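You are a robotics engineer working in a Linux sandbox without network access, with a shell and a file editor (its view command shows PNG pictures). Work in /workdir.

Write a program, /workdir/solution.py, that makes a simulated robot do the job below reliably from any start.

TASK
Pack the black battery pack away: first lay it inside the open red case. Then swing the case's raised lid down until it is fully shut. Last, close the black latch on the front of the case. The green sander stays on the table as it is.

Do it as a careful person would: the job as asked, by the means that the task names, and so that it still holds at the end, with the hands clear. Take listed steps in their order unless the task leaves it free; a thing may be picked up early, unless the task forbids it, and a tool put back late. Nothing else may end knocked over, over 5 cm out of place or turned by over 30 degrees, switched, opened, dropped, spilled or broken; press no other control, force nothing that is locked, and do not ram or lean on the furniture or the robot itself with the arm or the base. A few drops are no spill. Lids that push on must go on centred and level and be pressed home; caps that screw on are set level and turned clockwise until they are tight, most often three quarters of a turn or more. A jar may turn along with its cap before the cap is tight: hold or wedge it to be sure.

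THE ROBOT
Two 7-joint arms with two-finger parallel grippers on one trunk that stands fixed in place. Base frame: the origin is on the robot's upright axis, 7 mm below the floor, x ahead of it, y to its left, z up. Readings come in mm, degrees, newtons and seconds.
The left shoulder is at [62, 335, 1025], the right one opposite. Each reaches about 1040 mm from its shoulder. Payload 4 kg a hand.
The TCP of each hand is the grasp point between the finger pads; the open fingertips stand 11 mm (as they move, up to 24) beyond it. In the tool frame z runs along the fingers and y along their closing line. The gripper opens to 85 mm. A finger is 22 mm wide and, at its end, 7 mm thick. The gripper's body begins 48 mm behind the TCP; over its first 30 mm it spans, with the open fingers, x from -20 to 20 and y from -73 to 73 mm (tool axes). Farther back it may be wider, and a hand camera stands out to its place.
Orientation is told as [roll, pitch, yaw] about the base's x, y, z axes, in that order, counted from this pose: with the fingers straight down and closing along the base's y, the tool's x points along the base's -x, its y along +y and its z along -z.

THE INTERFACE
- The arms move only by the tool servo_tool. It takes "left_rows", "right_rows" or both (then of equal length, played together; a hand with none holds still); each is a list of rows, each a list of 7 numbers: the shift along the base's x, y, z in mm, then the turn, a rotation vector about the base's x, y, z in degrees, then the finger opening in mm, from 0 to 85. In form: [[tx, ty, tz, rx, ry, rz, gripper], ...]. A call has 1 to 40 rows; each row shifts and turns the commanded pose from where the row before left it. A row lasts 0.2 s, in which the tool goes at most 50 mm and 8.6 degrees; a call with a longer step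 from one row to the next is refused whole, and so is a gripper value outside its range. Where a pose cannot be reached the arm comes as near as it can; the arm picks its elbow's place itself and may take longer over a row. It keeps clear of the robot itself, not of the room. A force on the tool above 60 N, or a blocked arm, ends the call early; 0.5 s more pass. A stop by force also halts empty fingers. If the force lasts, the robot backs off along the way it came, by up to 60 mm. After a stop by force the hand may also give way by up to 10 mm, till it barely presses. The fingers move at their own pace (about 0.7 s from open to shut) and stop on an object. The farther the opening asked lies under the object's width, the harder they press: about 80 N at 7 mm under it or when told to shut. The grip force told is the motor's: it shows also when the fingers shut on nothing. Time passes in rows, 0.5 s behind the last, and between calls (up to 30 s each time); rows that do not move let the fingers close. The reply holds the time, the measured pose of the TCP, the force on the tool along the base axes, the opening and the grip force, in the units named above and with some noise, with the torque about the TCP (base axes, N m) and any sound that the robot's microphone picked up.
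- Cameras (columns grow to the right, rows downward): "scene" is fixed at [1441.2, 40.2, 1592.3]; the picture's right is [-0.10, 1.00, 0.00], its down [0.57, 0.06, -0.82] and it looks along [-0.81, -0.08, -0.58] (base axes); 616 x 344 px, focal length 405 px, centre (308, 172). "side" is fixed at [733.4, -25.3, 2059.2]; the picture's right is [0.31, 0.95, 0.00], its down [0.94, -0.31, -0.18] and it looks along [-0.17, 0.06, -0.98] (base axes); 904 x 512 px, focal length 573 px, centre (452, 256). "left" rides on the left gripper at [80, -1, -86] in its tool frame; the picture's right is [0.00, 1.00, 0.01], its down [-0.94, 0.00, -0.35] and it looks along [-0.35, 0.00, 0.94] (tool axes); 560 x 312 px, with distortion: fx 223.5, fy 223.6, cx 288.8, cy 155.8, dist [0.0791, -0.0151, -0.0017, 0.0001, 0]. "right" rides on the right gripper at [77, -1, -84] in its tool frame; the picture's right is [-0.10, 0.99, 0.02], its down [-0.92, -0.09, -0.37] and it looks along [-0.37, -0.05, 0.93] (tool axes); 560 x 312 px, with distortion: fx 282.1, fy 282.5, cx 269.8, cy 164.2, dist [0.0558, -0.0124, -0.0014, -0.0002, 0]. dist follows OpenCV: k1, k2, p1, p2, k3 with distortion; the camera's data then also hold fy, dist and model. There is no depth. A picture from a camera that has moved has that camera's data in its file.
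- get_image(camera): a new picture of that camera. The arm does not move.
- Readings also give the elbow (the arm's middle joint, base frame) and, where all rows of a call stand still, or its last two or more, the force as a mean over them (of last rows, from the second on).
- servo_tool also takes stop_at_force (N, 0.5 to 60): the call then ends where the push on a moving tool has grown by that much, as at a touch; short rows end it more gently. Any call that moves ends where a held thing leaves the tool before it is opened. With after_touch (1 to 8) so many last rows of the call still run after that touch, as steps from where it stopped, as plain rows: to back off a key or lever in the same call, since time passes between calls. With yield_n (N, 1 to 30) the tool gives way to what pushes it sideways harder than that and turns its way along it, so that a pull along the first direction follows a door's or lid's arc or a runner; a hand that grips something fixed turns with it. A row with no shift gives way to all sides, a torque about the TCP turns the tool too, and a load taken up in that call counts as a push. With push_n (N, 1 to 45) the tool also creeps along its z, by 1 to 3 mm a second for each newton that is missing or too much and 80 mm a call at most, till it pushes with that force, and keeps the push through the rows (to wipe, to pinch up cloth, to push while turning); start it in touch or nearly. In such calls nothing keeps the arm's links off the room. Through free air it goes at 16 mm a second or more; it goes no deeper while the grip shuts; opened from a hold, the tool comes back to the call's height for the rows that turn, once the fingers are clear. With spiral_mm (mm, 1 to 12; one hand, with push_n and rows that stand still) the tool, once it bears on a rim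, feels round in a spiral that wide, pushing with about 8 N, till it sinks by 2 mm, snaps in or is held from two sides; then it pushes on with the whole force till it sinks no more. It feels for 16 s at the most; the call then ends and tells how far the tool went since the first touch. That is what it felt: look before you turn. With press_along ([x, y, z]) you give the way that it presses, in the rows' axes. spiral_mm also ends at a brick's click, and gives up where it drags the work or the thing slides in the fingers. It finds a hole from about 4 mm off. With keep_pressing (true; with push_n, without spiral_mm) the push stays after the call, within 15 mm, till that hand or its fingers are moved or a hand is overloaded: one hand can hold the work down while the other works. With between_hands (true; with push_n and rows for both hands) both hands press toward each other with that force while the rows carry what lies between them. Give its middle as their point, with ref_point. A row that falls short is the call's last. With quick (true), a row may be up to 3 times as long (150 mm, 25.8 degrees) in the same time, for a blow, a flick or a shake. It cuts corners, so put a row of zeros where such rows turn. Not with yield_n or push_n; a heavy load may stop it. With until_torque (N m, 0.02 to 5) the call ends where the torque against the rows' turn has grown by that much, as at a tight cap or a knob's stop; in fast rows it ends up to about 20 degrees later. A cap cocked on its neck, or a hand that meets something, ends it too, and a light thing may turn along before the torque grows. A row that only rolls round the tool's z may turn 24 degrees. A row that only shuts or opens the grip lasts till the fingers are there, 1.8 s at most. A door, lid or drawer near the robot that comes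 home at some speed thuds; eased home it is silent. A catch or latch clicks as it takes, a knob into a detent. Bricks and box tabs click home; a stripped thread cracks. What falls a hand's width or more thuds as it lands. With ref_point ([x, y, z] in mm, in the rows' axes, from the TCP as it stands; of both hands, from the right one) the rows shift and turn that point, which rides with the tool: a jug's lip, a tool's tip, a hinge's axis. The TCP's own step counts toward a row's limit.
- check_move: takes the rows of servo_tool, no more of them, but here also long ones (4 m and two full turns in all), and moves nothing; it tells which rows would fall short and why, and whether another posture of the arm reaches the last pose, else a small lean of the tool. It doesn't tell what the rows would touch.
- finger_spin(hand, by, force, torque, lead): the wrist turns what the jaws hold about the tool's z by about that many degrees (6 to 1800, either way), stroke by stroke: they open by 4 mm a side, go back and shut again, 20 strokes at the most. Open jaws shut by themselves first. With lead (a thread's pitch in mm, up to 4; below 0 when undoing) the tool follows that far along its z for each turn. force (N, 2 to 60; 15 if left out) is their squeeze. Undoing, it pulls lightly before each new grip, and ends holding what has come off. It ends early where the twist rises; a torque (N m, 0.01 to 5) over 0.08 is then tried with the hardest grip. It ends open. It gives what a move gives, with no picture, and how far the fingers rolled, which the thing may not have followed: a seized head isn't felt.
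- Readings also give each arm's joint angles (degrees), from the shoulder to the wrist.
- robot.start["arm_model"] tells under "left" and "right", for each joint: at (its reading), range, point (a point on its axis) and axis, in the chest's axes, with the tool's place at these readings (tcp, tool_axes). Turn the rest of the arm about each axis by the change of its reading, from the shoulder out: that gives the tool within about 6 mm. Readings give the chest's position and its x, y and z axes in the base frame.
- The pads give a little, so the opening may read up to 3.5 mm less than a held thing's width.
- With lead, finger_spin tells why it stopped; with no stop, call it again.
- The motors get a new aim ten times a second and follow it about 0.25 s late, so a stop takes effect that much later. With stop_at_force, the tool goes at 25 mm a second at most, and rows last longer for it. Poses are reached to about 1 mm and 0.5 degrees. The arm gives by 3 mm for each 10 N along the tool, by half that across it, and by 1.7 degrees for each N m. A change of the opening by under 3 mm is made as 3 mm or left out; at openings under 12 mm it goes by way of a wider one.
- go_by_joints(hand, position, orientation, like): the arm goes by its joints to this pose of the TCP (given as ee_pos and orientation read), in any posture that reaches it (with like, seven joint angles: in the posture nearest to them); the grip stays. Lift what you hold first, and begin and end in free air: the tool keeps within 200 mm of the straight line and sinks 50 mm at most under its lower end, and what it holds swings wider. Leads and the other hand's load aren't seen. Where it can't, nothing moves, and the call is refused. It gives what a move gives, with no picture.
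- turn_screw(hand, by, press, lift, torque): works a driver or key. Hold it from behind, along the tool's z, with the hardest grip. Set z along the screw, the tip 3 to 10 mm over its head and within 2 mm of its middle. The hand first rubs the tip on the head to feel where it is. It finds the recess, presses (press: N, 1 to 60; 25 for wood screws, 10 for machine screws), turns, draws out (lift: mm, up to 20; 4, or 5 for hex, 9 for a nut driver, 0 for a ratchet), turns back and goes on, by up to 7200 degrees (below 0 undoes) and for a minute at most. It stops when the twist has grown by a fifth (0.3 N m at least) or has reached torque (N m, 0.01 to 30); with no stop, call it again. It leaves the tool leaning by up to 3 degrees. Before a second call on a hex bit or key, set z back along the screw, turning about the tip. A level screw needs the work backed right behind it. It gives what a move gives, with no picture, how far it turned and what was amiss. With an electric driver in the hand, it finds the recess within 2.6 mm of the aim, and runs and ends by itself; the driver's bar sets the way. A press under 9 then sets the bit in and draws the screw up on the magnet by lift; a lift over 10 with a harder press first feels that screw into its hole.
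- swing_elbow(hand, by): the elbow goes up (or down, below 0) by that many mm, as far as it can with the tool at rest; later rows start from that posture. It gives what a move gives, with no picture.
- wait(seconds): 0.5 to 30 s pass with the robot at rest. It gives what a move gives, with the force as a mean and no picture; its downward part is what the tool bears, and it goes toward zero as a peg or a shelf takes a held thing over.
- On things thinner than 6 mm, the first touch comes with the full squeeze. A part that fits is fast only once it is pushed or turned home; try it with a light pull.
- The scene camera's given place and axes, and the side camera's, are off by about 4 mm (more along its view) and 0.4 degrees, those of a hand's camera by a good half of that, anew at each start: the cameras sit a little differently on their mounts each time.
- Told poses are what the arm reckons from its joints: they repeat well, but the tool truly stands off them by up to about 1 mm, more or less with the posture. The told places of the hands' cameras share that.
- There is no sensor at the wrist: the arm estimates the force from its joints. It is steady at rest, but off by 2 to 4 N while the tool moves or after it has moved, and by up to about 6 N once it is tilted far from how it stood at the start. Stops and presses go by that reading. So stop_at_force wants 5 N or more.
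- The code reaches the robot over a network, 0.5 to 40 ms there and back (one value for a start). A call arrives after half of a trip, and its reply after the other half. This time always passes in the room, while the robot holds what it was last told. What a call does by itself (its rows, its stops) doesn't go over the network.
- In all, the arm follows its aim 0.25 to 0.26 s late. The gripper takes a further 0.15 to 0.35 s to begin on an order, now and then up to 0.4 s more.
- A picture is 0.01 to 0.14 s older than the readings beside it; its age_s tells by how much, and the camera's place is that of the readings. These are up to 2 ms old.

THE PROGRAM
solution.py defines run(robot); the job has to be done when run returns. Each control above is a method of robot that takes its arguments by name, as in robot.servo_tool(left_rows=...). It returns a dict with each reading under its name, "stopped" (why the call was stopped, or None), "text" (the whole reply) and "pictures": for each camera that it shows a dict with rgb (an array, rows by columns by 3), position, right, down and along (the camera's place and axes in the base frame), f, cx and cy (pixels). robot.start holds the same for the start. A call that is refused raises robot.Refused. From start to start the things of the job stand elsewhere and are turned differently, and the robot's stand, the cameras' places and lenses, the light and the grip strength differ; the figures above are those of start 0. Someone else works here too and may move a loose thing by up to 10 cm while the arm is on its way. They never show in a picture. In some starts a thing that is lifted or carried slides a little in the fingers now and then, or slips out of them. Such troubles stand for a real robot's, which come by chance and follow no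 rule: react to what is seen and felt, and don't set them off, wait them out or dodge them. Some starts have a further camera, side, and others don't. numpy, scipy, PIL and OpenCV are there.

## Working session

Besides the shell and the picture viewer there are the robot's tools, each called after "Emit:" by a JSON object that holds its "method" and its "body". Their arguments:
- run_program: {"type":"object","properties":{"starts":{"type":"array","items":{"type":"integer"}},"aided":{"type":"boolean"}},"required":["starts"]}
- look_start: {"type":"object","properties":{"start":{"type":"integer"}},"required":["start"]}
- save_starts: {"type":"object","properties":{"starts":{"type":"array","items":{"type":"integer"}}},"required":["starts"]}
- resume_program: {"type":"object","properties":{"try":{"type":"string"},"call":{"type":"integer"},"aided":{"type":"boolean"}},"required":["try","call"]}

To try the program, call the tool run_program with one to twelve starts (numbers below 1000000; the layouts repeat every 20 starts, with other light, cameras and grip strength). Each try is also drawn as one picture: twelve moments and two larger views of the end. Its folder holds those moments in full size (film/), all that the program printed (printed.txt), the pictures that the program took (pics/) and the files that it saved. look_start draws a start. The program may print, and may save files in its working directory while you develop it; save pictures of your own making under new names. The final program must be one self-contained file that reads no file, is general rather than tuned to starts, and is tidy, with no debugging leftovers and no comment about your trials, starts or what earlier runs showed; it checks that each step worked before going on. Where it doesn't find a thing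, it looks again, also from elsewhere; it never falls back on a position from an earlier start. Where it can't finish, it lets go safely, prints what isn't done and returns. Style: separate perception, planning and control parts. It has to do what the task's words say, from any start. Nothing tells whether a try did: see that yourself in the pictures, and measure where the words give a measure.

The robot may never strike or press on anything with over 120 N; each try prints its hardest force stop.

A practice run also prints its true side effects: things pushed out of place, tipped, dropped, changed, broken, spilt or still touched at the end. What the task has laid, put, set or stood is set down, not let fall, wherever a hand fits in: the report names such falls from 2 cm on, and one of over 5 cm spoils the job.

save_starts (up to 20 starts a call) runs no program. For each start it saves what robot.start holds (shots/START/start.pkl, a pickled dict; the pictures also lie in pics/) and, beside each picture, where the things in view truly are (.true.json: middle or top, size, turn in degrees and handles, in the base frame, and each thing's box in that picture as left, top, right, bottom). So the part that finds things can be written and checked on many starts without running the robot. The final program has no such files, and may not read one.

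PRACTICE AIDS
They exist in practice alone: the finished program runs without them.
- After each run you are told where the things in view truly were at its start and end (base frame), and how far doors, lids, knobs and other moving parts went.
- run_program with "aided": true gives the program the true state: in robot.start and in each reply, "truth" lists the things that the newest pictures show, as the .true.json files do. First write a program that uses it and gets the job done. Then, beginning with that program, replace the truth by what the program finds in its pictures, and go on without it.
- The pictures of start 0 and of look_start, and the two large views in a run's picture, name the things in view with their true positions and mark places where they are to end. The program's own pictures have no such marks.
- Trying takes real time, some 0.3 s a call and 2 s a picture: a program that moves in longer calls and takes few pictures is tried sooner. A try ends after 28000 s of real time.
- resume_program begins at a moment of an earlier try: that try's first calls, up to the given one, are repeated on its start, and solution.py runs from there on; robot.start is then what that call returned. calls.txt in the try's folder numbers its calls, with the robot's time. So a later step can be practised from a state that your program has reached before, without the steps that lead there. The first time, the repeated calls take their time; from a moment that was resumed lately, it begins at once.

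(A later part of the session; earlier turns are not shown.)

Emit:
{"method": "run_program", "body": {"starts": [100,163,226,289,310,331,352,373], "aided": true}}

```text
start 100: the program ran to its end; ended at 124 s after 63 calls; force stops 0; side effects: none; picture: runs/015_start100/film.png
truly, at the start (base frame, mm): battery pack middle [374.0, -107.0, 812.0], turned 79.0 degrees; red router bit case top [866.0, -11.0, 793.0], turned 168.0 degrees; router bit case lid middle [822.0, -225.0, 988.0], turned to 105.0 degrees (shut 0.0, open 105.0); router bit case latch middle [783.0, 181.0, 836.0], turned to 80.0 degrees (shut 0.0, open 80.0)
truly, at the end (base frame, mm): battery pack middle [795.0, 35.0, 818.0], turned 159.0 degrees; red router bit case top [867.0, -16.0, 793.0], turned 169.0 degrees; router bit case lid middle [867.0, -15.0, 891.0], turned to -0.0 degrees (shut 0.0, open 105.0); router bit case latch middle [778.0, 157.0, 852.0], turned to 0.0 degrees (shut 0.0, open 80.0); detail sander pad middle [655.0, 71.0, 831.0], turned to 0.0 degrees (shut 0.0, open 360.0); detail sander switch middle [582.0, 24.0, 855.0], turned to -0.0 degrees (shut 0.0, open 36.0); detail sander middle [548.0, -2.0, 818.0], turned -56.0 degrees; router bit case middle [872.0, 9.0, 821.0], turned 169.0 degrees; timber batten middle [993.0, -290.0, 797.0], turned 161.0 degrees
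truly, parts that move: router bit case lid turns from 0 (shut) to 105 (open) degrees: 105 at the start, -0 to 105 on the way, -0 at the end; router bit case latch turns from 0 (shut) to 80 (open) degrees: 80 at the start, -0 to 80 on the way, 0 at the end; detail sander switch turns from 0 (shut) to 36 (open) degrees: -0 at the start, -0 to -0 on the way, -0 at the end; detail sander pad turns from 0 (shut) to 360 (open) degrees: 0 at the start, 0 to 0 on the way, 0 at the end
The battery pack is in the case, the lid is shut and the latch is closed.

start 163: the program ran to its end; ended at 131 s after 72 calls; force stops 0; side effects: none; picture: runs/015_start163/film.png
truly, at the start (base frame, mm): battery pack middle [412.0, -126.0, 814.0], turned 175.0 degrees; red router bit case top [867.0, 66.0, 795.0], turned 177.0 degrees; router bit case lid middle [854.0, -156.0, 994.0], turned to 105.0 degrees (shut 0.0, open 105.0); router bit case latch middle [754.0, 249.0, 839.0], turned to 80.0 degrees (shut 0.0, open 80.0)
truly, at the end (base frame, mm): battery pack middle [799.0, 98.0, 821.0], turned 163.0 degrees; red router bit case top [870.0, 62.0, 795.0], turned 178.0 degrees; router bit case lid middle [869.0, 63.0, 895.0], turned to -0.0 degrees (shut 0.0, open 105.0); router bit case latch middle [753.0, 223.0, 855.0], turned to 0.0 degrees (shut 0.0, open 80.0); detail sander pad middle [640.0, 120.0, 833.0], turned to 0.0 degrees (shut 0.0, open 360.0); detail sander switch middle [571.0, 63.0, 859.0], turned to -0.0 degrees (shut 0.0, open 36.0); detail sander middle [540.0, 33.0, 821.0], turned -49.0 degrees; router bit case middle [871.0, 88.0, 824.0], turned 178.0 degrees; timber batten middle [1028.0, -204.0, 799.0], turned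 168.0 degrees
truly, parts that move: router bit case lid turns from 0 (shut) to 105 (open) degrees: 105 at the start, -0 to 105 on the way, -0 at the end; router bit case latch turns from 0 (shut) to 80 (open) degrees: 80 at the start, -0 to 80 on the way, 0 at the end; detail sander switch turns from 0 (shut) to 36 (open) degrees: -0 at the start, -0 to -0 on the way, -0 at the end; detail sander pad turns from 0 (shut) to 360 (open) degrees: 0 at the start, 0 to 0 on the way, 0 at the end
The battery pack is in the case, the lid is shut and the latch is closed.

start 226: the program ran to its end; ended at 119 s after 64 calls; force stops 0; side effects: none; picture: runs/015_start226/film.png
truly, at the start (base frame, mm): battery pack middle [397.0, -113.0, 817.0], turned 6.0 degrees; red router bit case top [868.0, 95.0, 798.0], turned 180.0 degrees; router bit case lid middle [867.0, -126.0, 996.0], turned to 105.0 degrees (shut 0.0, open 105.0); router bit case latch middle [746.0, 270.0, 842.0], turned to 80.0 degrees (shut 0.0, open 80.0)
truly, at the end (base frame, mm): battery pack middle [757.0, 41.0, 824.0], turned -11.0 degrees; red router bit case top [871.0, 91.0, 798.0], turned -179.0 degrees; router bit case lid middle [870.0, 91.0, 898.0], turned to -0.0 degrees (shut 0.0, open 105.0); router bit case latch middle [747.0, 244.0, 858.0], turned to 0.0 degrees (shut 0.0, open 80.0); detail sander pad middle [640.0, 136.0, 836.0], turned to 0.0 degrees (shut 0.0, open 360.0); detail sander switch middle [575.0, 76.0, 862.0], turned to -0.0 degrees (shut 0.0, open 36.0); detail sander middle [545.0, 44.0, 824.0], turned -46.0 degrees; router bit case middle [870.0, 116.0, 827.0], turned -179.0 degrees; timber batten middle [1042.0, -165.0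, 802.0], turned 171.0 degrees
truly, parts that move: router bit case lid turns from 0 (shut) to 105 (open) degrees: 105 at the start, -0 to 105 on the way, -0 at the end; router bit case latch turns from 0 (shut) to 80 (open) degrees: 80 at the start, 0 to 80 on the way, 0 at the end; detail sander switch turns from 0 (shut) to 36 (open) degrees: -0 at the start, -0 to -0 on the way, -0 at the end; detail sander pad turns from 0 (shut) to 360 (open) degrees: 0 at the start, 0 to 0 on the way, 0 at the end
The battery pack is in the case, the lid is shut and the latch is closed.

start 289: the program ran to its end; ended at 135 s after 76 calls; force stops 0; side effects: none; picture: runs/015_start289/film.png
truly, at the start (base frame, mm): battery pack middle [404.0, -101.0, 747.0], turned -78.0 degrees; red router bit case top [826.0, 33.0, 729.0], turned 168.0 degrees; router bit case lid middle [784.0, -163.0, 908.0], turned to 105.0 degrees (shut 0.0, open 105.0); router bit case latch middle [751.0, 210.0, 769.0], turned to 80.0 degrees (shut 0.0, open 80.0)
truly, at the end (base frame, mm): battery pack middle [749.0, 81.0, 752.0], turned -20.0 degrees; red router bit case top [829.0, 30.0, 729.0], turned 169.0 degrees; router bit case lid middle [829.0, 31.0, 819.0], turned to -0.0 degrees (shut 0.0, open 105.0); router bit case latch middle [749.0, 190.0, 783.0], turned to -0.0 degrees (shut 0.0, open 80.0); detail sander switch middle [563.0, 33.0, 786.0], turned to -0.0 degrees (shut 0.0, open 36.0); detail sander middle [536.0, 5.0, 752.0], turned -47.0 degrees; detail sander pad middle [622.0, 86.0, 764.0], turned to -0.0 degrees (shut 0.0, open 360.0); router bit case middle [833.0, 53.0, 755.0], turned 169.0 degrees; timber batten middle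 [982.0, -189.0, 733.0], turned 171.0 degrees
truly, parts that move: router bit case lid turns from 0 (shut) to 105 (open) degrees: 105 at the start, -0 to 105 on the way, -0 at the end; router bit case latch turns from 0 (shut) to 80 (open) degrees: 80 at the start, -0 to 80 on the way, -0 at the end; detail sander pad turns from 0 (shut) to 360 (open) degrees: 0 at the start, 0 to 0 on the way, -0 at the end; detail sander switch turns from 0 (shut) to 36 (open) degrees: -0 at the start, -0 to -0 on the way, -0 at the end
The battery pack is in the case, the lid is shut and the latch is closed.

start 310: the program ran to its end; ended at 114 s after 62 calls; force stops 0; side effects: none; picture: runs/015_start310/film.png
truly, at the start (base frame, mm): battery pack middle [399.0, -69.0, 741.0], turned -71.0 degrees; red router bit case top [843.0, 49.0, 724.0], turned 169.0 degrees; router bit case lid middle [805.0, -147.0, 902.0], turned to 105.0 degrees (shut 0.0, open 105.0); router bit case latch middle [764.0, 224.0, 763.0], turned to 80.0 degrees (shut 0.0, open 80.0)
truly, at the end (base frame, mm): battery pack middle [774.0, 90.0, 747.0], turned -18.0 degrees; red router bit case top [843.0, 45.0, 724.0], turned 170.0 degrees; router bit case lid middle [843.0, 46.0, 813.0], turned to -0.0 degrees (shut 0.0, open 105.0); router bit case latch middle [760.0, 202.0, 777.0], turned to 0.0 degrees (shut 0.0, open 80.0); detail sander switch middle [582.0, 65.0, 781.0], turned to -0.0 degrees (shut 0.0, open 36.0); detail sander pad middle [646.0, 112.0, 758.0], turned to 0.0 degrees (shut 0.0, open 360.0); detail sander middle [552.0, 39.0, 747.0], turned -53.0 degrees; router bit case middle [847.0, 68.0, 750.0], turned 170.0 degrees; timber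 batten middle [976.0, -199.0, 727.0], turned 165.0 degrees
truly, parts that move: router bit case lid turns from 0 (shut) to 105 (open) degrees: 105 at the start, -0 to 105 on the way, -0 at the end; router bit case latch turns from 0 (shut) to 80 (open) degrees: 80 at the start, -0 to 80 on the way, 0 at the end; detail sander switch turns from 0 (shut) to 36 (open) degrees: -0 at the start, -0 to -0 on the way, -0 at the end; detail sander pad turns from 0 (shut) to 360 (open) degrees: 0 at the start, 0 to 0 on the way, 0 at the end
The battery pack is in the case, the lid is shut and the latch is closed.

start 331: the program ran to its end; ended at 130 s after 73 calls; force stops 0; side effects: none; picture: runs/015_start331/film.png
truly, at the start (base frame, mm): battery pack middle [341.0, -82.0, 733.0], turned 116.0 degrees; red router bit case top [794.0, 16.0, 716.0], turned 171.0 degrees; router bit case lid middle [763.0, -177.0, 891.0], turned to 105.0 degrees (shut 0.0, open 105.0); router bit case latch middle [712.0, 186.0, 755.0], turned to 80.0 degrees (shut 0.0, open 80.0); detail sander switch middle [529.0, 41.0, 772.0], turned to -0.0 degrees (shut 0.0, open 36.0); detail sander pad middle [592.0, 87.0, 750.0], turned to -0.0 degrees (shut 0.0, open 360.0); detail sander middle [500.0, 16.0, 739.0], turned -53.0 degrees
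truly, at the end (base frame, mm): battery pack middle [724.0, 55.0, 739.0], turned 158.0 degrees; red router bit case top [794.0, 13.0, 716.0], turned 172.0 degrees; router bit case lid middle [794.0, 14.0, 804.0], turned to -0.0 degrees (shut 0.0, open 105.0); router bit case latch middle [708.0, 165.0, 769.0], turned to 0.0 degrees (shut 0.0, open 80.0); detail sander pad middle [592.0, 87.0, 750.0], turned to -0.0 degrees (shut 0.0, open 360.0); detail sander switch middle [529.0, 41.0, 772.0], turned to -0.0 degrees (shut 0.0, open 36.0); detail sander middle [500.0, 16.0, 739.0], turned -53.0 degrees; router bit case middle [797.0, 35.0, 741.0], turned 172.0 degrees; timber batten middle [916.0, -217.0, 720.0], turned 165.0 degrees; timber stud middle [978.0, -293.0, 755.0], turned -9.0 degrees
truly, parts that move: router bit case lid turns from 0 (shut) to 105 (open) degrees: 105 at the start, -0 to 105 on the way, -0 at the end; router bit case latch turns from 0 (shut) to 80 (open) degrees: 80 at the start, 0 to 80 on the way, 0 at the end; detail sander switch turns from 0 (shut) to 36 (open) degrees: -0 at the start, -0 to -0 on the way, -0 at the end; detail sander pad turns from 0 (shut) to 360 (open) degrees: -0 at the start, -0 to -0 on the way, -0 at the end
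The battery pack is in the case, the lid is shut and the latch is closed.

start 352: the program ran to its end; ended at 114 s after 59 calls; force stops 0; side effects: none; picture: runs/015_start352/film.png
truly, at the start (base frame, mm): battery pack middle [342.0, -136.0, 748.0], turned -110.0 degrees; red router bit case top [794.0, -32.0, 730.0], turned 166.0 degrees; router bit case lid middle [745.0, -226.0, 909.0], turned to 105.0 degrees (shut 0.0, open 105.0); router bit case latch middle [726.0, 147.0, 770.0], turned to 80.0 degrees (shut 0.0, open 80.0); detail sander switch middle [520.0, -8.0, 787.0], turned to -0.0 degrees (shut 0.0, open 36.0); detail sander middle [490.0, -33.0, 753.0], turned -54.0 degrees
truly, at the end (base frame, mm): battery pack middle [725.0, 18.0, 753.0], turned -25.0 degrees; red router bit case top [794.0, -33.0, 730.0], turned 166.0 degrees; router bit case lid middle [793.0, -33.0, 820.0], turned to -0.0 degrees (shut 0.0, open 105.0); router bit case latch middle [721.0, 129.0, 784.0], turned to 0.0 degrees (shut 0.0, open 80.0); detail sander switch middle [520.0, -8.0, 787.0], turned to -0.0 degrees (shut 0.0, open 36.0); detail sander pad middle [586.0, 38.0, 765.0], turned to -0.0 degrees (shut 0.0, open 360.0); detail sander middle [490.0, -33.0, 753.0], turned -54.0 degrees; router bit case middle [799.0, -11.0, 756.0], turned 166.0 degrees; timber batten middle [911.0, -278.0, 734.0], turned 164.0 degrees; timber stud middle [968.0, -356.0, 772.0], turned -10.0 degrees
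truly, parts that move: router bit case lid turns from 0 (shut) to 105 (open) degrees: 105 at the start, -0 to 105 on the way, -0 at the end; router bit case latch turns from 0 (shut) to 80 (open) degrees: 80 at the start, 0 to 80 on the way, 0 at the end; detail sander switch turns from 0 (shut) to 36 (open) degrees: -0 at the start, -0 to -0 on the way, -0 at the end; detail sander pad turns from 0 (shut) to 360 (open) degrees: -0 at the start, -0 to -0 on the way, -0 at the end
The battery pack is in the case, the lid is shut and the latch is closed.

start 373: the program ran to its end; ended at 111 s after 60 calls; force stops 0; side effects: none; picture: runs/015_start373/film.png
truly, at the start (base frame, mm): battery pack middle [318.0, -148.0, 738.0], turned -78.0 degrees; red router bit case top [750.0, -122.0, 721.0], turned 157.0 degrees; router bit case lid middle [672.0, -307.0, 900.0], turned to 105.0 degrees (shut 0.0, open 105.0); router bit case latch middle [710.0, 66.0, 760.0], turned to 80.0 degrees (shut 0.0, open 80.0); detail sander switch middle [496.0, -66.0, 778.0], turned to -0.0 degrees (shut 0.0, open 36.0)
truly, at the end (base frame, mm): battery pack middle [704.0, -75.0, 744.0], turned -32.0 degrees; red router bit case top [749.0, -127.0, 721.0], turned 158.0 degrees; router bit case lid middle [749.0, -126.0, 811.0], turned to -0.0 degrees (shut 0.0, open 105.0); router bit case latch middle [700.0, 45.0, 775.0], turned to 0.0 degrees (shut 0.0, open 80.0); detail sander switch middle [497.0, -65.0, 778.0], turned to -0.0 degrees (shut 0.0, open 36.0); detail sander pad middle [567.0, -25.0, 755.0], turned to 0.0 degrees (shut 0.0, open 360.0); detail sander middle [465.0, -88.0, 744.0], turned -58.0 degrees; router bit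 case middle [758.0, -105.0, 747.0], turned 158.0 degrees; timber batten middle [862.0, -370.0, 724.0], turned 159.0 degrees
truly, parts that move: router bit case lid turns from 0 (shut) to 105 (open) degrees: 105 at the start, -0 to 105 on the way, -0 at the end; router bit case latch turns from 0 (shut) to 80 (open) degrees: 80 at the start, -0 to 80 on the way, 0 at the end; detail sander switch turns from 0 (shut) to 36 (open) degrees: -0 at the start, -0 to -0 on the way, -0 at the end; detail sander pad turns from 0 (shut) to 360 (open) degrees: 0 at the start, 0 to 0 on the way, 0 at the end
The battery pack is in the case, the lid is shut and the latch is closed.
```

```bash
cd /workdir && ls && python dev/dig.py 015 2>&1 | head -200
```

```text
dev
pics
runs
shots
solution.py
src
start0
015_start100 L h [-101 off 0 ov 39/67] down52 down2 L swing_lid:stop swing_l:thud lid0.2 lid0.1 latch(-117.6,82.4) squeeze:click lid-0.0 latch(-118.6,-5.3) lid0.0 squeeze 4 14N
015_start163 L h [-5 off 0 ov 40/67 STOP@51] h [-5 off -25 ov 40/67] down61 L swing_lid:stop swing_l:thud lid0.1 lid0.3 latch(-121.6,77.8) squeeze:click lid0.2 latch(-121.9,-4.9) lid-0.1 squeeze 6 28N
015_start226 L h [6 off 0 ov 39/67] down61 L swing_lid:stop swing_l:thud lid0.1 lid0.0 latch(-121.5,80.3) squeeze:click lid-0.2 latch(-122.1,-3.4) lid-0.3 squeeze 6 24N
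015_start289 L h [-78 off 23 ov 34/62] carry:LOST L h [-76 off 22 ov 37/62] down57 L swing_l:thud lid0.8 lid0.5 latch(-110.3,56.4) squeeze:click lid0.4 latch(-109.1,-5.4) lid0.5 squeeze 5 20N
015_start310 L h [-71 off 0 ov 38/62] down60 L swing_lid:stop swing_l:thud lid0.6 lid0.3 latch(-110.9,57.6) work_latch:F9 squeeze:click lid0.4 latch(-109.8,-4.3) lid0.2 squeeze 4 17N
015_start331 L h [-64 off 0 ov 38/61] carry:LOST L h [-69 off 0 ov 38/61] down60 L swing_lid:stop swing_l:thud lid0.4 lid0.6 latch(-109.7,58.6) squeeze:click lid0.7 latch(-108.1,-5.6) lid0.3 squeeze 2 11N
015_start352 L h [-111 off 0 ov 38/63] down50 down0 L swing_lid:stop swing_lid:F11 swing_l:thud lid0.4 lid0.5 latch(-109.5,56.2) work_latch:F11 work_la:click lid0.5 latch(-109.9,-6.6) lid0.4 squeeze 0 0N
015_start373 L h [-78 off -27 ov 34/63] down60 L swing_lid:stop swing_l:thud lid0.5 lid0.6 latch(-109.4,77.4) squeeze:click lid0.5 latch(-110.0,-5.8) lid0.3 squeeze 2 9N
```

```bash
cd /workdir && wc -l src/*.py && cat src/1_geometry.py src/2_perception.py
```

```text
  244 src/1_geometry.py
  475 src/2_perception.py
  255 src/3_planning.py
  484 src/4_control.py
 1458 total
"""Lay the battery pack in the red case, swing the lid shut and close the latch.

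Lengths are in mm, angles in degrees and forces in newtons, all in the base frame.
The file has four parts: geometry, perception, planning and control.
"""
from contextlib import suppress
from dataclasses import dataclass, replace
from enum import Enum, auto
from functools import cached_property
from itertools import product
from typing import NamedTuple

import cv2
import numpy as np
from scipy import ndimage, optimize
from scipy.spatial import ConvexHull
from scipy.spatial.transform import Rotation
from scipy.special import expit

# ======================================================================================
# Geometry: the hand, the case and the pack
# ======================================================================================

UP = np.array([0.0, 0.0, 1.0])
FINGERS_DOWN = np.diag([-1.0, 1.0, -1.0])
WIDE_OPEN = 85.0
FINGER_HALF_WIDTH = 11.0
FINGER_THICKNESS = 7.0
LEFT_SHOULDER = np.array([62.0, 335.0, 1025.0])
WRIST_TO_TCP = 310.0


class Pose(NamedTuple):
    """Place of a TCP, and the tool's axes as columns."""
    point: np.ndarray
    axes: np.ndarray

    def shifted(self, by):
        return Pose(self.point + by, self.axes)

    def withdrawn(self, distance):
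        return self.shifted(-distance * self.axes[:, 2])

    def step_to(self, other):
        """The shift and the rotation vector that lead to the other pose."""
        return other.point - self.point, Rotation.from_matrix(other.axes @ self.axes.T).as_rotvec(degrees=True)

    def to_base(self, points):
        return self.point + np.asarray(points, float) @ self.axes.T


class Obstacle:
    """An upright prism over the convex outline of some points."""

    def __init__(self, points, top):
        self.sides = ConvexHull(np.asarray(points)[:, :2]).equations
        self.top = top

    def distance(self, points):
        """Level distance of points from the outline; below 0 inside it."""
        return (points[..., :2] @ self.sides[:, :2].T + self.sides[:, 2]).max(axis=-1)


def unit(vector):
    return np.asarray(vector, float) / np.linalg.norm(vector)


def blend(first, second, angle):
    """The direction `angle` degrees from `first` toward the perpendicular `second`."""
    return first * np.cos(np.radians(angle)) + second * np.sin(np.radians(angle))


def heading(azimuth):
    return blend(np.array([1.0, 0, 0]), np.array([0, 1.0, 0]), azimuth)


def azimuth_of(vector):
    return float(np.degrees(np.arctan2(vector[1], vector[0])))


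def wrapped(angle, period=360.0):
    return (angle + period / 2) % period - period / 2


def level_axes(yaw):
    """Level axes turned by `yaw`, as rows."""
    return np.array([heading(yaw), heading(yaw + 90), UP])


def fingertip_reach(gap):
    """How far the fingertips stand beyond the TCP at this opening."""
    return float(np.interp(gap, [0, 30, 56, 72, 85], [24, 23, 20, 16, 11]))


def rounded_block(length, width, radius, levels):
    """Vertices of a block with round corners; `levels` lists (height, inset) pairs."""
    angles = np.radians([90 * corner + step for corner in range(4) for step in (0, 30, 60, 90)])
    rays = np.column_stack([np.cos(angles), np.sin(angles)])
    signs = np.repeat([[1, 1], [-1, 1], [-1, -1], [1, -1]], 4, axis=0)
    centres = signs * [length / 2 - radius, width / 2 - radius]
    return np.vstack([np.column_stack([centres + rays * (radius - inset), np.full(16, height)])
                      for height, inset in levels])


@dataclass(frozen=True)
class Case:
    """The case. Its own axes run along the hinge (away from the robot), to the front and up."""
    x: float
    y: float
    table: float
    yaw: float
    scale: float = 1.0
    length_ratio: float = 1.0
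    height_ratio: float = 1.0
    lid_angle: float = 100.0

    @property
    def side(self):
        """1 if the front faces the robot's left, -1 if it faces its right."""
        return 1 if abs(wrapped(self.yaw)) < 90 else -1

    @cached_property
    def axes(self):
        return level_axes(self.yaw) * [[self.side], [1], [1]]

    @property
    def along(self):
        return self.axes[0]

    @property
    def front(self):
        return self.axes[1]

    @property
    def origin(self):
        return np.array([self.x, self.y, self.table])

    @property
    def length(self):
        return 360 * self.scale * self.length_ratio

    @property
    def width(self):
        return 280 * self.scale

    @property
    def rim(self):
        return 66 * self.scale * self.height_ratio

    @property
    def lid_depth(self):
        return 44 * self.scale * self.height_ratio

    @property
    def wall(self):
        return 6 * self.scale

    def at(self, along, front, up):
        return self.origin + np.array([along, front, up]) @ self.axes

    def bearing(self, turn):
        """The azimuth `turn` degrees from the hinge's direction toward the front."""
        return azimuth_of(blend(self.along, self.front, turn))

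    @property
    def hinge(self):
        return self.at(0, -self.width / 2, self.rim)

    def lid_axes(self, angle):
        """Rows: along the hinge, from the hinge to the lid's free edge, out of the lid's top."""
        return np.array([self.along, blend(self.front, UP, angle), blend(UP, -self.front, angle)])

    def encloses(self, points, margin=0.0):
        """Whether points lie within the case's outline, seen from above."""
        half = np.array([self.length, self.width]) / 2 + margin
        return np.all(np.abs((points - self.origin) @ self.axes[:2].T) < half, axis=-1)

    def distance_to(self, other):
        """The farthest that any corner stands from the same corner of the other case."""
        return np.linalg.norm(np.vstack(self.solids()) - np.vstack(other.solids()), axis=1).max()

    def solids(self):
        radius, depth = 20 * self.scale, self.lid_depth
        tray = rounded_block(self.length, self.width, radius, [(0, 4), (5, 0), (self.rim - 1, 0)])
        lid = rounded_block(self.length, self.width, radius,
                            [(1, 0), (depth - 7, 0), (depth - 2, 2), (depth, 7)])
        return [self.origin + tray @ self.axes,
                self.hinge + (lid + [0, self.width / 2, 0]) @ self.lid_axes(self.lid_angle)]


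@dataclass(frozen=True)
class Latch:
    """The latch: a plate with a window, hinged on the case's front; upright when closed."""
    case: Case
    offset: float
    angle: float

    @property
    def length(self):
        return 44 * self.case.scale

    @property
    def pivot(self):
        case = self.case
        return case.at(self.offset, case.width / 2 + 7 * case.scale, case.rim - 22 * case.scale)

    def on_plate(self, points):
        """Base-frame places of (across, outward) points given in the nominal size."""
        axes = np.array([self.case.along, blend(UP, self.case.front, self.angle)])
        return self.pivot + self.case.scale * points @ axes


PACK_SIZE = np.array([100.0, 56.0, 48.0])


@dataclass(frozen=True)
class Pack:
    """The battery pack, as a block that rests at the height `foot`."""
    x: float
    y: float
    foot: float
    yaw: float
    length: float
    width: float
    height: float

    @property
    def centre(self):
        return np.array([self.x, self.y, self.foot + self.height / 2])

    @property
    def top(self):
        return self.foot + self.height

    def solids(self):
        block = rounded_block(self.length, self.width, 4,
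                              [(1, 1), (self.height - 4, 0), (self.height - 1, 1), (self.height, 3.5)])
        return [[self.x, self.y, self.foot] + block @ level_axes(self.yaw)]

    def agrees_with(self, other, distance, turn):
        return (np.hypot(self.x - other.x, self.y - other.y) < distance
                and abs(wrapped(self.yaw - other.yaw, 180)) < turn)


# ======================================================================================
# Perception
# ======================================================================================

class View:
    """One picture with its camera. A hand's camera also knows its tool's pose and opening.

    Colours are judged against the tint of the wood in the picture, or against the given
    `wood_tint` where the red case fills too much of it.
    """

    def __init__(self, picture, tool=None, gap=None, mount_error=(0, 0, 0), wood_tint=None):
        self.rgb = cv2.GaussianBlur(np.asarray(picture["rgb"], np.float32), (0, 0), 0.7)
        self.size = np.array(self.rgb.shape[1::-1])
        self.axes = np.array([picture["right"], picture["down"], picture["along"]], float)
        self.position = np.array(picture["position"], float) + np.asarray(mount_error) @ self.axes
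        self.focal = np.array([picture["f"], picture.get("fy", picture["f"])], float)
        self.centre = np.array([picture["cx"], picture["cy"]], float) - 0.5
        self.distortion = np.array(picture.get("dist", np.zeros(5)), float)
        self.tool, self.gap = tool, gap
        mostly_wood = np.mean(self.rgb[..., 0] > 1.8 * self.rgb[..., 1]) < 0.15
        self.wood_tint = self._bright_tint() if wood_tint is None or mostly_wood else wood_tint

    def to_camera(self, points):
        return (np.asarray(points, float) - self.position) @ self.axes.T

    def to_pixels(self, camera_points):
        x, y = np.moveaxis(camera_points[..., :2] / np.maximum(camera_points[..., 2:], 10), -1, 0)
        k1, k2, p1, p2, k3 = self.distortion
        r2 = np.minimum(x * x + y * y, 3.0)
        radial = 1 + r2 * (k1 + r2 * (k2 + r2 * k3))
        bent = np.stack([x * radial + 2 * p1 * x * y + p2 * (r2 + 2 * x * x),
                         y * radial + 2 * p2 * x * y + p1 * (r2 + 2 * y * y)], axis=-1)
        return self.centre + self.focal * bent

    def project(self, points):
        return self.to_pixels(self.to_camera(points))

    def ray(self, pixel):
        return unit(np.append((pixel - self.centre) / self.focal, 1) @ self.axes)

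    def rim_of(self, solid):
        """The vertices on a convex solid's silhouette, in order round it."""
        seen = self.to_camera(solid)
        flat = seen[:, :2] / np.maximum(seen[:, 2:], 10)
        return solid[cv2.convexHull(flat.astype(np.float32), returnPoints=False)[:, 0]]

    def paint(self, solids, shrink=1):
        """Mask of the pixels that convex solids cover."""
        mask = np.zeros(self.size[::-1] // shrink, np.uint8)
        for solid in solids:
            pixels = np.clip((self.project(self.rim_of(solid)) + 0.5) / shrink - 0.5, -2e4, 2e4)
            cv2.fillPoly(mask, [np.round(pixels * 8).astype(np.int32)], 1, shift=3)
        return mask

    @cached_property
    def clear(self):
        """1 where the camera's own gripper does not cover the picture."""
        covered = np.zeros(self.size[::-1], np.uint8)
        if self.tool is not None:
            inner, tip = self.gap / 2 - 2, fingertip_reach(self.gap)
            parts = [((-13, 13), (inner, inner + 16), (tip - 42, tip + 2)),
                     ((-20, 20), (inner - 3, inner + 40), (-60, tip - 38))]
            covered = self.paint([self.tool.to_base(np.array(list(product(*part))) * [1, side, 1])
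                                  for part in parts for side in (-1, 1)])
        return 1 - covered.astype(np.float32)

    @cached_property
    def tint(self):
        """Per pixel: how warm and how green its colour is, whatever the brightness."""
        red, green, blue = np.moveaxis(np.log(cv2.GaussianBlur(self.rgb, (0, 0), 0.8) + 8), -1, 0)
        return np.stack([red - blue, green - (red + blue) / 2], axis=-1)

    def _bright_tint(self):
        green = self.rgb[..., 1]
        bright = self.tint[green >= np.median(green)]
        return np.median(bright[bright[:, 0] >= np.percentile(bright[:, 0], 30)], axis=0)

    @cached_property
    def redness(self):
        """About 0 on the surroundings and 1 on the purest red in the picture."""
        red, green, blue = np.moveaxis(self.rgb, -1, 0)
        raw = (red - green) / (red + green + 20) - 0.3 * np.maximum(green - blue, 0) / (green + blue + 20)
        plain = raw[raw < 0.15]
        low = np.median(plain) if plain.size else 0.05
        return (raw - low) / max(np.percentile(raw, 99) - low, 0.28)

    @cached_property
    def darkness(self):
        """0 on the bright wood and red, about 1 on black plastic."""
        level = np.log(self.rgb[..., 0] + 8)
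        return np.percentile(level, 75) - level

    @cached_property
    def green(self):
        """Likelihood of the sander's dark green."""
        warmth, greenness = np.moveaxis(self.tint - self.wood_tint, -1, 0)
        return (expit((greenness - 0.08) / 0.02) * expit((greenness - warmth / 2 - 0.22) / 0.03)
                * expit((self.darkness - 0.3) / 0.08))

    @cached_property
    def cool(self):
        """Likelihood of a colour that is less warm than the wood's."""
        return expit((self.wood_tint[0] - 0.19 - self.tint[..., 0]) / 0.04)

    @cached_property
    def black(self):
        """Likelihood of black plastic: dark, and neither warm like shaded wood nor green."""
        return self.cool * expit((self.darkness - 0.35) / 0.08) * (1 - self.green)

    def mean_over(self, image, mask):
        """An image's mean over the part of a mask that the gripper doesn't cover."""
        weights = self.clear * mask
        return (image * weights).sum() / (weights.sum() + 1)


def sample(image, pixels):
    """Image values at sub-pixel places; 0 outside the picture."""
    return ndimage.map_coordinates(image, [pixels[..., 1], pixels[..., 0]], order=1, cval=0.0)


def normals_of(tangents):
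    normals = np.stack([tangents[..., 1], -tangents[..., 0]], axis=-1)
    return normals / np.maximum(np.linalg.norm(normals, axis=-1, keepdims=True), 1e-9)


def measure_mount_error(views):
    """Offset of a hand's camera from its told place, from where it sees the finger pads."""
    steps = np.arange(-7, 7.1, 0.5)
    shifts = np.array(list(product(steps, steps, steps[::2])))
    score = np.zeros(len(shifts))
    for view, side in product(views, (-1, 1)):
        y, tip = view.gap / 2, fingertip_reach(view.gap)
        # Each edge: its two ends, and the direction in which the picture gets brighter.
        edges = np.array([[(11, y + 1.3, tip - 34), (11, y + 1.3, tip - 4), (0, 1, 0)],
                          [(11, y + 7.6, tip - 34), (11, y + 7.6, tip - 16), (0, -1, 0)],
                          [(-11, y, tip - 24), (-11, y, tip - 2), (0, -1, 0)],
                          [(-9, y, tip), (8, y, tip), (0, -1, 0)],
                          [(10.5, y + 1, tip - 0.5), (10.5, y + 7, tip - 0.5), (1, 0, 1)]]) * [1, side, 1]
        for first, last, brighter in edges:
            line = view.tool.to_base(np.linspace(first, last, 8))
            pixels = view.project(line)
            normal = normals_of(pixels[-1] - pixels[0])
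< truncated lines 393-422 >
... np.uint8)).astype(np.float32)
        for a, b in zip(ring, np.roll(ring, -1)):
            count = int(min(round(np.linalg.norm(flat[a] - flat[b]) * view.focal[0] / spacing), 150))
            if count and min(seen[a, 2], seen[b, 2]) > 20:
                shares = (np.arange(count) + 0.5) / count
                free = sample(others, view.project(solid[a] + shares[:, None] * (solid[b] - solid[a]))) < 0.5
                rows += [(start + a, start + b, share) for share in shares[free]]
        start += len(solid)
    rows = np.array(rows).reshape(-1, 3)
    return rows[:, 0].astype(int), rows[:, 1].astype(int), rows[:, 2]


def match_edges(view, solids, image, usable, reach):
    """Look across the silhouette, `reach` pixels either way, for the steepest fall in `image`."""
    first, second, share = silhouette_points(view, solids)
    vertices = np.vstack(solids)
    spans = vertices[second] - vertices[first]
    points = vertices[first] + share[:, None] * spans
    pixels = view.project(points)
    normals = normals_of(view.project(points + 1e-3 * spans) - pixels)
    offsets = np.arange(-reach, reach + 0.1, 0.25)
    lines = pixels[:, None] + offsets[:, None] * normals[:, None]
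    across = 1.2 * normals[:, None]
    fall = sample(image, lines - across) - sample(image, lines + across)
    fall *= (sample(usable, lines - 2 * across) > 0.9) & (sample(usable, lines + 2 * across) > 0.9)
    best = np.argmax(fall * (1 - 0.3 * (offsets / reach) ** 2), axis=1)
    each = np.arange(len(best))
    in_view = sample(usable, pixels) > 0.9
    good = in_view & (fall[each, best] > 0.08) & (np.abs(offsets[best]) < reach)
    return EdgeMatches(first[good], second[good], share[good], normals[good],
                       lines[each, best][good], int(in_view.sum()))


def fit_outline(model, expected, spreads, views, images, reaches):
    """Adjust the fields named in `spreads` until the model's silhouette lies on picture edges.

    Each field is drawn toward its value in `expected`, within its spread. `images` gives, for a
    view, a map that falls at the outline and a mask of usable pixels. Each picture may shift as
    a whole by its camera's uncertainty. Returns the model and the share of its outline found.
    """
    names = list(spreads)
    maps = [images(view) for view in views]
    slack = np.repeat([1.0 if view.tool is not None else 4.0 for view in views], 2)
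    sigma = np.concatenate([list(spreads.values()), slack])
    mean = np.concatenate([[getattr(expected, name) for name in names], 0 * slack])
    state = np.concatenate([[getattr(model, name) for name in names], 0 * slack])

    def build(values):
        return replace(model, **dict(zip(names, map(float, values))))

    def misfit(values):
        vertices = np.vstack(build(values).solids())
        shifts = values[len(names):].reshape(-1, 2)
        return np.concatenate([match.misfit(view, vertices) + match.normals @ shift
                               for match, view, shift in zip(matches, views, shifts)])

    for reach in reaches:
        solids = build(state).solids()
        matches = [match_edges(view, solids, *pair, reach if view.tool is not None else max(reach, 9))
                   for view, pair in zip(views, maps)]
        for tolerance in np.geomspace(max(reach / 2, 1.0), max(reach / 6, 0.8), 4):
            error = misfit(state)
            slopes = np.column_stack([(misfit(state + 1e-3 * step) - error) / 1e-3 for step in np.diag(sigma)])
            weights = 0.3 / (1 + (error / tolerance) ** 2)
            state = state - sigma * np.linalg.solve(
                slopes.T @ (weights[:, None] * slopes) + np.eye(len(state)),
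                slopes.T @ (weights * error) + (state - mean) / sigma)
    return build(state), np.sum(np.abs(misfit(state)) < 1.5) / max(sum(m.sought for m in matches), 15)


# ---- The case ----

CASE_UNKNOWN = dict(x=50, y=50, table=50, yaw=15, scale=0.1, length_ratio=0.03, height_ratio=0.03, lid_angle=15)
CASE_KNOWN = dict(x=50, y=50, table=1.5, yaw=15, scale=0.003, lid_angle=10)
SHRINK = 4


def red_region(view):
    """Mask of the large red thing in the picture."""
    labels, count = ndimage.label(ndimage.binary_opening(view.redness > 0.36, iterations=2))
    cores = np.bincount(labels[view.redness > 0.7], minlength=count + 1)
    cores[0] = 0
    return ndimage.binary_fill_holes((cores > max(0.1 * cores.max(), 150))[labels])


def red_overlap(views):
    """A function that scores a case by its overlap with the red regions, and their middle rays."""
    targets, rays = [], []
    for view in views:
        region = red_region(view)
        if region.any():
            size = tuple(int(n) for n in view.size // SHRINK)
            red, clear = (cv2.resize(np.float32(mask), size, interpolation=cv2.INTER_AREA)
                          for mask in (region, view.clear))
            targets.append((view, red * clear, (1 - red) * clear))
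            rays.append((view.position, view.ray(np.array(ndimage.center_of_mass(region))[::-1])))

    def overlap(case):
        solids, total = case.solids(), 0.0
        for view, red, other in targets:
            drawn = view.paint(solids, SHRINK)
            total += (drawn * red).sum() / (red.sum() + 0.7 * (drawn * other).sum() + 1)
        return total / max(len(targets), 1)

    return overlap, rays


def climb(score, model, steps, evaluations):
    """Maximise a score over the model's fields named in `steps`."""
    def build(moves):
        return replace(model, **{name: getattr(model, name) + step * float(move)
                                 for (name, step), move in zip(steps.items(), moves)})

    simplex = np.vstack([np.zeros(len(steps)), np.eye(len(steps))])
    result = optimize.minimize(lambda moves: -score(build(moves)), simplex[0], method="Nelder-Mead",
                               options=dict(initial_simplex=simplex, maxfev=evaluations, xatol=0.03, fatol=1e-3))
    return build(result.x)


def case_edges(view):
    return np.minimum(view.redness, 0.6), view.clear * (view.darkness < 0.9)


def find_case(views):
    """Find the open case with no earlier knowledge; None if the pictures don't show it."""
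    overlap, rays = red_overlap(views)
    if len(rays) < 2:
        return None
    across = [np.eye(3) - np.outer(ray, ray) for _, ray in rays]
    middle = np.linalg.lstsq(sum(across), sum(a @ place for a, (place, _) in zip(across, rays)), rcond=None)[0]
    guesses = [climb(overlap, Case(*(middle + 80 * heading(yaw + 90) - 90 * UP), yaw),
                     dict(x=50, y=50, table=50, yaw=20), 90) for yaw in range(-180, 180, 60)]
    case = max(guesses, key=overlap)
    for _ in range(2):
        case = climb(overlap, case, dict(x=20, y=20, table=20, yaw=6, scale=0.05, lid_angle=8), 300)
    case, support = fit_outline(case, case, CASE_UNKNOWN, views, case_edges, (10, 6, 4))
    return replace(case, yaw=wrapped(case.yaw)) if support > 0.4 and overlap(case) > 0.55 else None


def track_case(case, views, lid_moved=False):
    """Find the case again, of known size, in new pictures; None if they don't show it."""
    overlap, _ = red_overlap(views)
    steps = dict(x=40, y=40, yaw=10)
    if lid_moved:
        case = max((replace(case, lid_angle=angle) for angle in (case.lid_angle, 0, 30, 60, 90)), key=overlap)
        steps.update(lid_angle=10)
    moved = climb(overlap, case, steps, 200)
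    (case, support), (moved, moved_support) = (
        fit_outline(start, start, CASE_KNOWN, views, case_edges, (14, 8, 4, 3)) for start in (case, moved))
    if moved_support > support + 0.1:
        case, support = moved, moved_support
    return case if support > 0.4 and overlap(case) > 0.5 else None


def refine_case(case, views):
    """Measure the case's size and height anew from pictures that all show it in one place."""
    usual = replace(case, length_ratio=1.0, height_ratio=1.0)
    return fit_outline(case, usual, CASE_UNKNOWN, views, case_edges, (6, 4, 3))[0]


# ---- The latch ----

def find_latch(case, views):
    """Find where the latch sits along the case's front and how far it stands open."""
    plate = np.array([(a, r) for a in np.linspace(-17, 17, 9) for r in np.linspace(1, 41, 11)
                      if abs(a) > 15 or not 18 < r < 38])
    beside = np.array([(a, r) for a in (-26, -23, 23, 26) for r in np.linspace(1, 41, 9)]
                      + [(a, r) for a in np.linspace(-17, 17, 7) for r in (48, 51)])
    maps = [np.float32(expit((view.darkness - 0.5) / 0.12) * expit((0.4 - view.redness) / 0.06)) for view in views]

    def contrast(latch):
        return np.mean([sample(dark, view.project(latch.on_plate(plate))).mean()
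                        - sample(dark, view.project(latch.on_plate(beside))).mean()
                        for view, dark in zip(views, maps)])

    limit = case.length / 2 - 30
    latch = max((Latch(case, offset, angle) for offset in np.arange(-limit, limit, 5)
                 for angle in range(0, 111, 10)), key=contrast)
    latch = climb(contrast, latch, dict(offset=3, angle=5), 60)
    return latch if contrast(latch) > 0.45 else None


# ---- The battery pack and the sander ----

PACK_SPREADS = dict(x=20, y=20, foot=2, yaw=15, length=4, width=5, height=3)
CELL = 4.0


def level_grid(height):
    """Grid of points over the work area, at one height."""
    lines = np.arange(150, 1150, CELL), np.arange(-600, 600, CELL), [height]
    return np.stack(np.meshgrid(*lines, indexing="ij"), axis=-1)[:, :, 0]


def seen_from_above(view, grid):
    """Which grid points the view sees, and which of them look black and green."""
    pixels = view.project(grid)
    seen = sample(view.clear, pixels) * (view.to_camera(grid)[..., 2] > 30)
    return np.float32([seen, sample(view.black, pixels) * seen, sample(view.green, pixels) * seen])


def pack_kernels(length, width, yaw):
    """Averaging kernels for the inside of the pack's top and for a band around it."""
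    steps = np.arange(-22, 23) * CELL
    grid = np.stack(np.meshgrid(steps, steps, indexing="ij"), axis=-1)
    beyond = (np.abs(grid @ level_axes(yaw)[:2, :2].T) - [length / 2, width / 2]).max(axis=-1)
    return [np.float32(mask / mask.sum()) for mask in (beyond < -2, (beyond > 3) & (beyond < 15))]


def spot_packs(case, views, near=None, ruled_out=()):
    """Pack-sized black rectangles at the height of the pack's top, the likeliest first."""
    length, width, height = PACK_SIZE * case.scale
    grid = level_grid(case.table + height)
    layers = []
    for view in views:
        seen, black, green = seen_from_above(view, grid)
        lettered = cv2.morphologyEx(black, cv2.MORPH_CLOSE, np.ones((4, 4), np.uint8))
        layers.append((seen, lettered - green, black, 1.0 if view.tool is not None else 0.4))
    allowed = np.pad(np.ones(np.array(grid.shape[:2]) - 30, bool), 15)
    if near is not None:
        allowed &= np.linalg.norm((grid - near)[..., :2], axis=-1) < 170
    for place in ruled_out:
        allowed &= np.linalg.norm((grid - place)[..., :2], axis=-1) > 50
    scores = {}
    for yaw in range(0, 180, 10):
        inside, around = pack_kernels(length, width, yaw)
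        total, weight = 0.0, 0.25
        for seen, top, black, trust in layers:
            seen_inside, seen_around = (cv2.filter2D(seen, -1, kernel) for kernel in (inside, around))
            contrast = (cv2.filter2D(top, -1, inside) / np.maximum(seen_inside, 0.3)
                        - cv2.filter2D(black, -1, around) / np.maximum(seen_around, 0.3))
            share = trust * seen_inside * seen_around
            total, weight = total + share * contrast, weight + share
        score = total / weight * allowed
        index = np.unravel_index(np.argmax(score), score.shape)
        foot = case.table + case.wall * case.encloses(grid[index])
        scores[Pack(*grid[index][:2], foot, yaw, length, width, height)] = score[index]
    packs = []
    for pack in sorted(scores, key=scores.get, reverse=True):
        if scores[pack] > 0.3 and not any(pack.agrees_with(other, distance=25, turn=25) for other in packs):
            packs.append(pack)
    return packs


def green_points(pack, view, height):
    """Grid points at one height that are covered by the largest green thing beside the pack."""
    grid = level_grid(height)
    green = (seen_from_above(view, grid)[2] > 0.4) & (Obstacle(pack.solids()[0], pack.top).distance(grid) > 5)
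    patches, _ = ndimage.label(green)
    green &= (np.bincount(patches.ravel()) > 15)[patches]
    groups, _ = ndimage.label(ndimage.distance_transform_edt(~green) * CELL < 45)
    return grid[green & (groups == np.argmax(np.bincount(groups[green], minlength=1)))]


def find_sander(case, pack, view):
    """The sander as an obstacle, or None if the picture doesn't show it."""
    top = case.table + 61 * case.scale
    points = np.vstack([green_points(pack, view, height) for height in (top - 22, top)])
    return Obstacle(points, top) if len(points) > 80 else None


def pack_edges(view):
    return np.minimum(view.darkness, 1.2) * 0.6 + view.black * 0.4, view.clear


def band_around(view, pack, lengthwise, crosswise):
    """Mask of the pixels just outside the pack's outline."""
    larger = replace(pack, length=pack.length + 2 * lengthwise, width=pack.width + 2 * crosswise)
    return view.paint(larger.solids()) > view.paint(pack.solids())


def lettered_share(view, pack):
    """The share of the middle of the pack's top that is covered by white print."""
    top = view.paint([replace(pack, length=0.8 * pack.length, width=0.7 * pack.width).solids()[0][-16:]])
    return view.mean_over(view.cool * (view.darkness < view.mean_over(view.darkness, top * view.black) - 0.6), top)


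def is_pack(view, pack, support):
    """Whether a fitted block, with that share of its outline found, is the pack.

    The sander's grip and the robot's stand are black too. The pack is known by the print on its
    top or, if it lies on another face, by a whole outline with nothing green or black round it.
    """
    if support < 0.45 or view.mean_over(view.black, view.paint(pack.solids())) < 0.57:
        return False
    stands_alone = support > 0.7 and view.mean_over(view.green + view.black, band_around(view, pack, 8, 8)) < 0.12
    return stands_alone or lettered_share(view, pack) > 0.04


def find_pack_near(case, view, place):
    """The pack, measured in a close picture of the given place; None if it isn't there."""
    fits = [fit_outline(guess, guess, PACK_SPREADS, [view], pack_edges, (18, 10, 5, 3))
            for guess in spot_packs(case, [view], near=place)[:4]]
    supports = {pack: support for pack, support in fits if is_pack(view, pack, support)}
    return max(supports, key=supports.get, default=None)


def shows_pack(view, pack):
    """Whether the picture is black where it should show the pack, and not all around it."""
    inside = view.mean_over(view.black, view.paint(pack.solids()))
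    return inside > max(0.5, view.mean_over(view.black, band_around(view, pack, 25, 8)) + 0.2)
```

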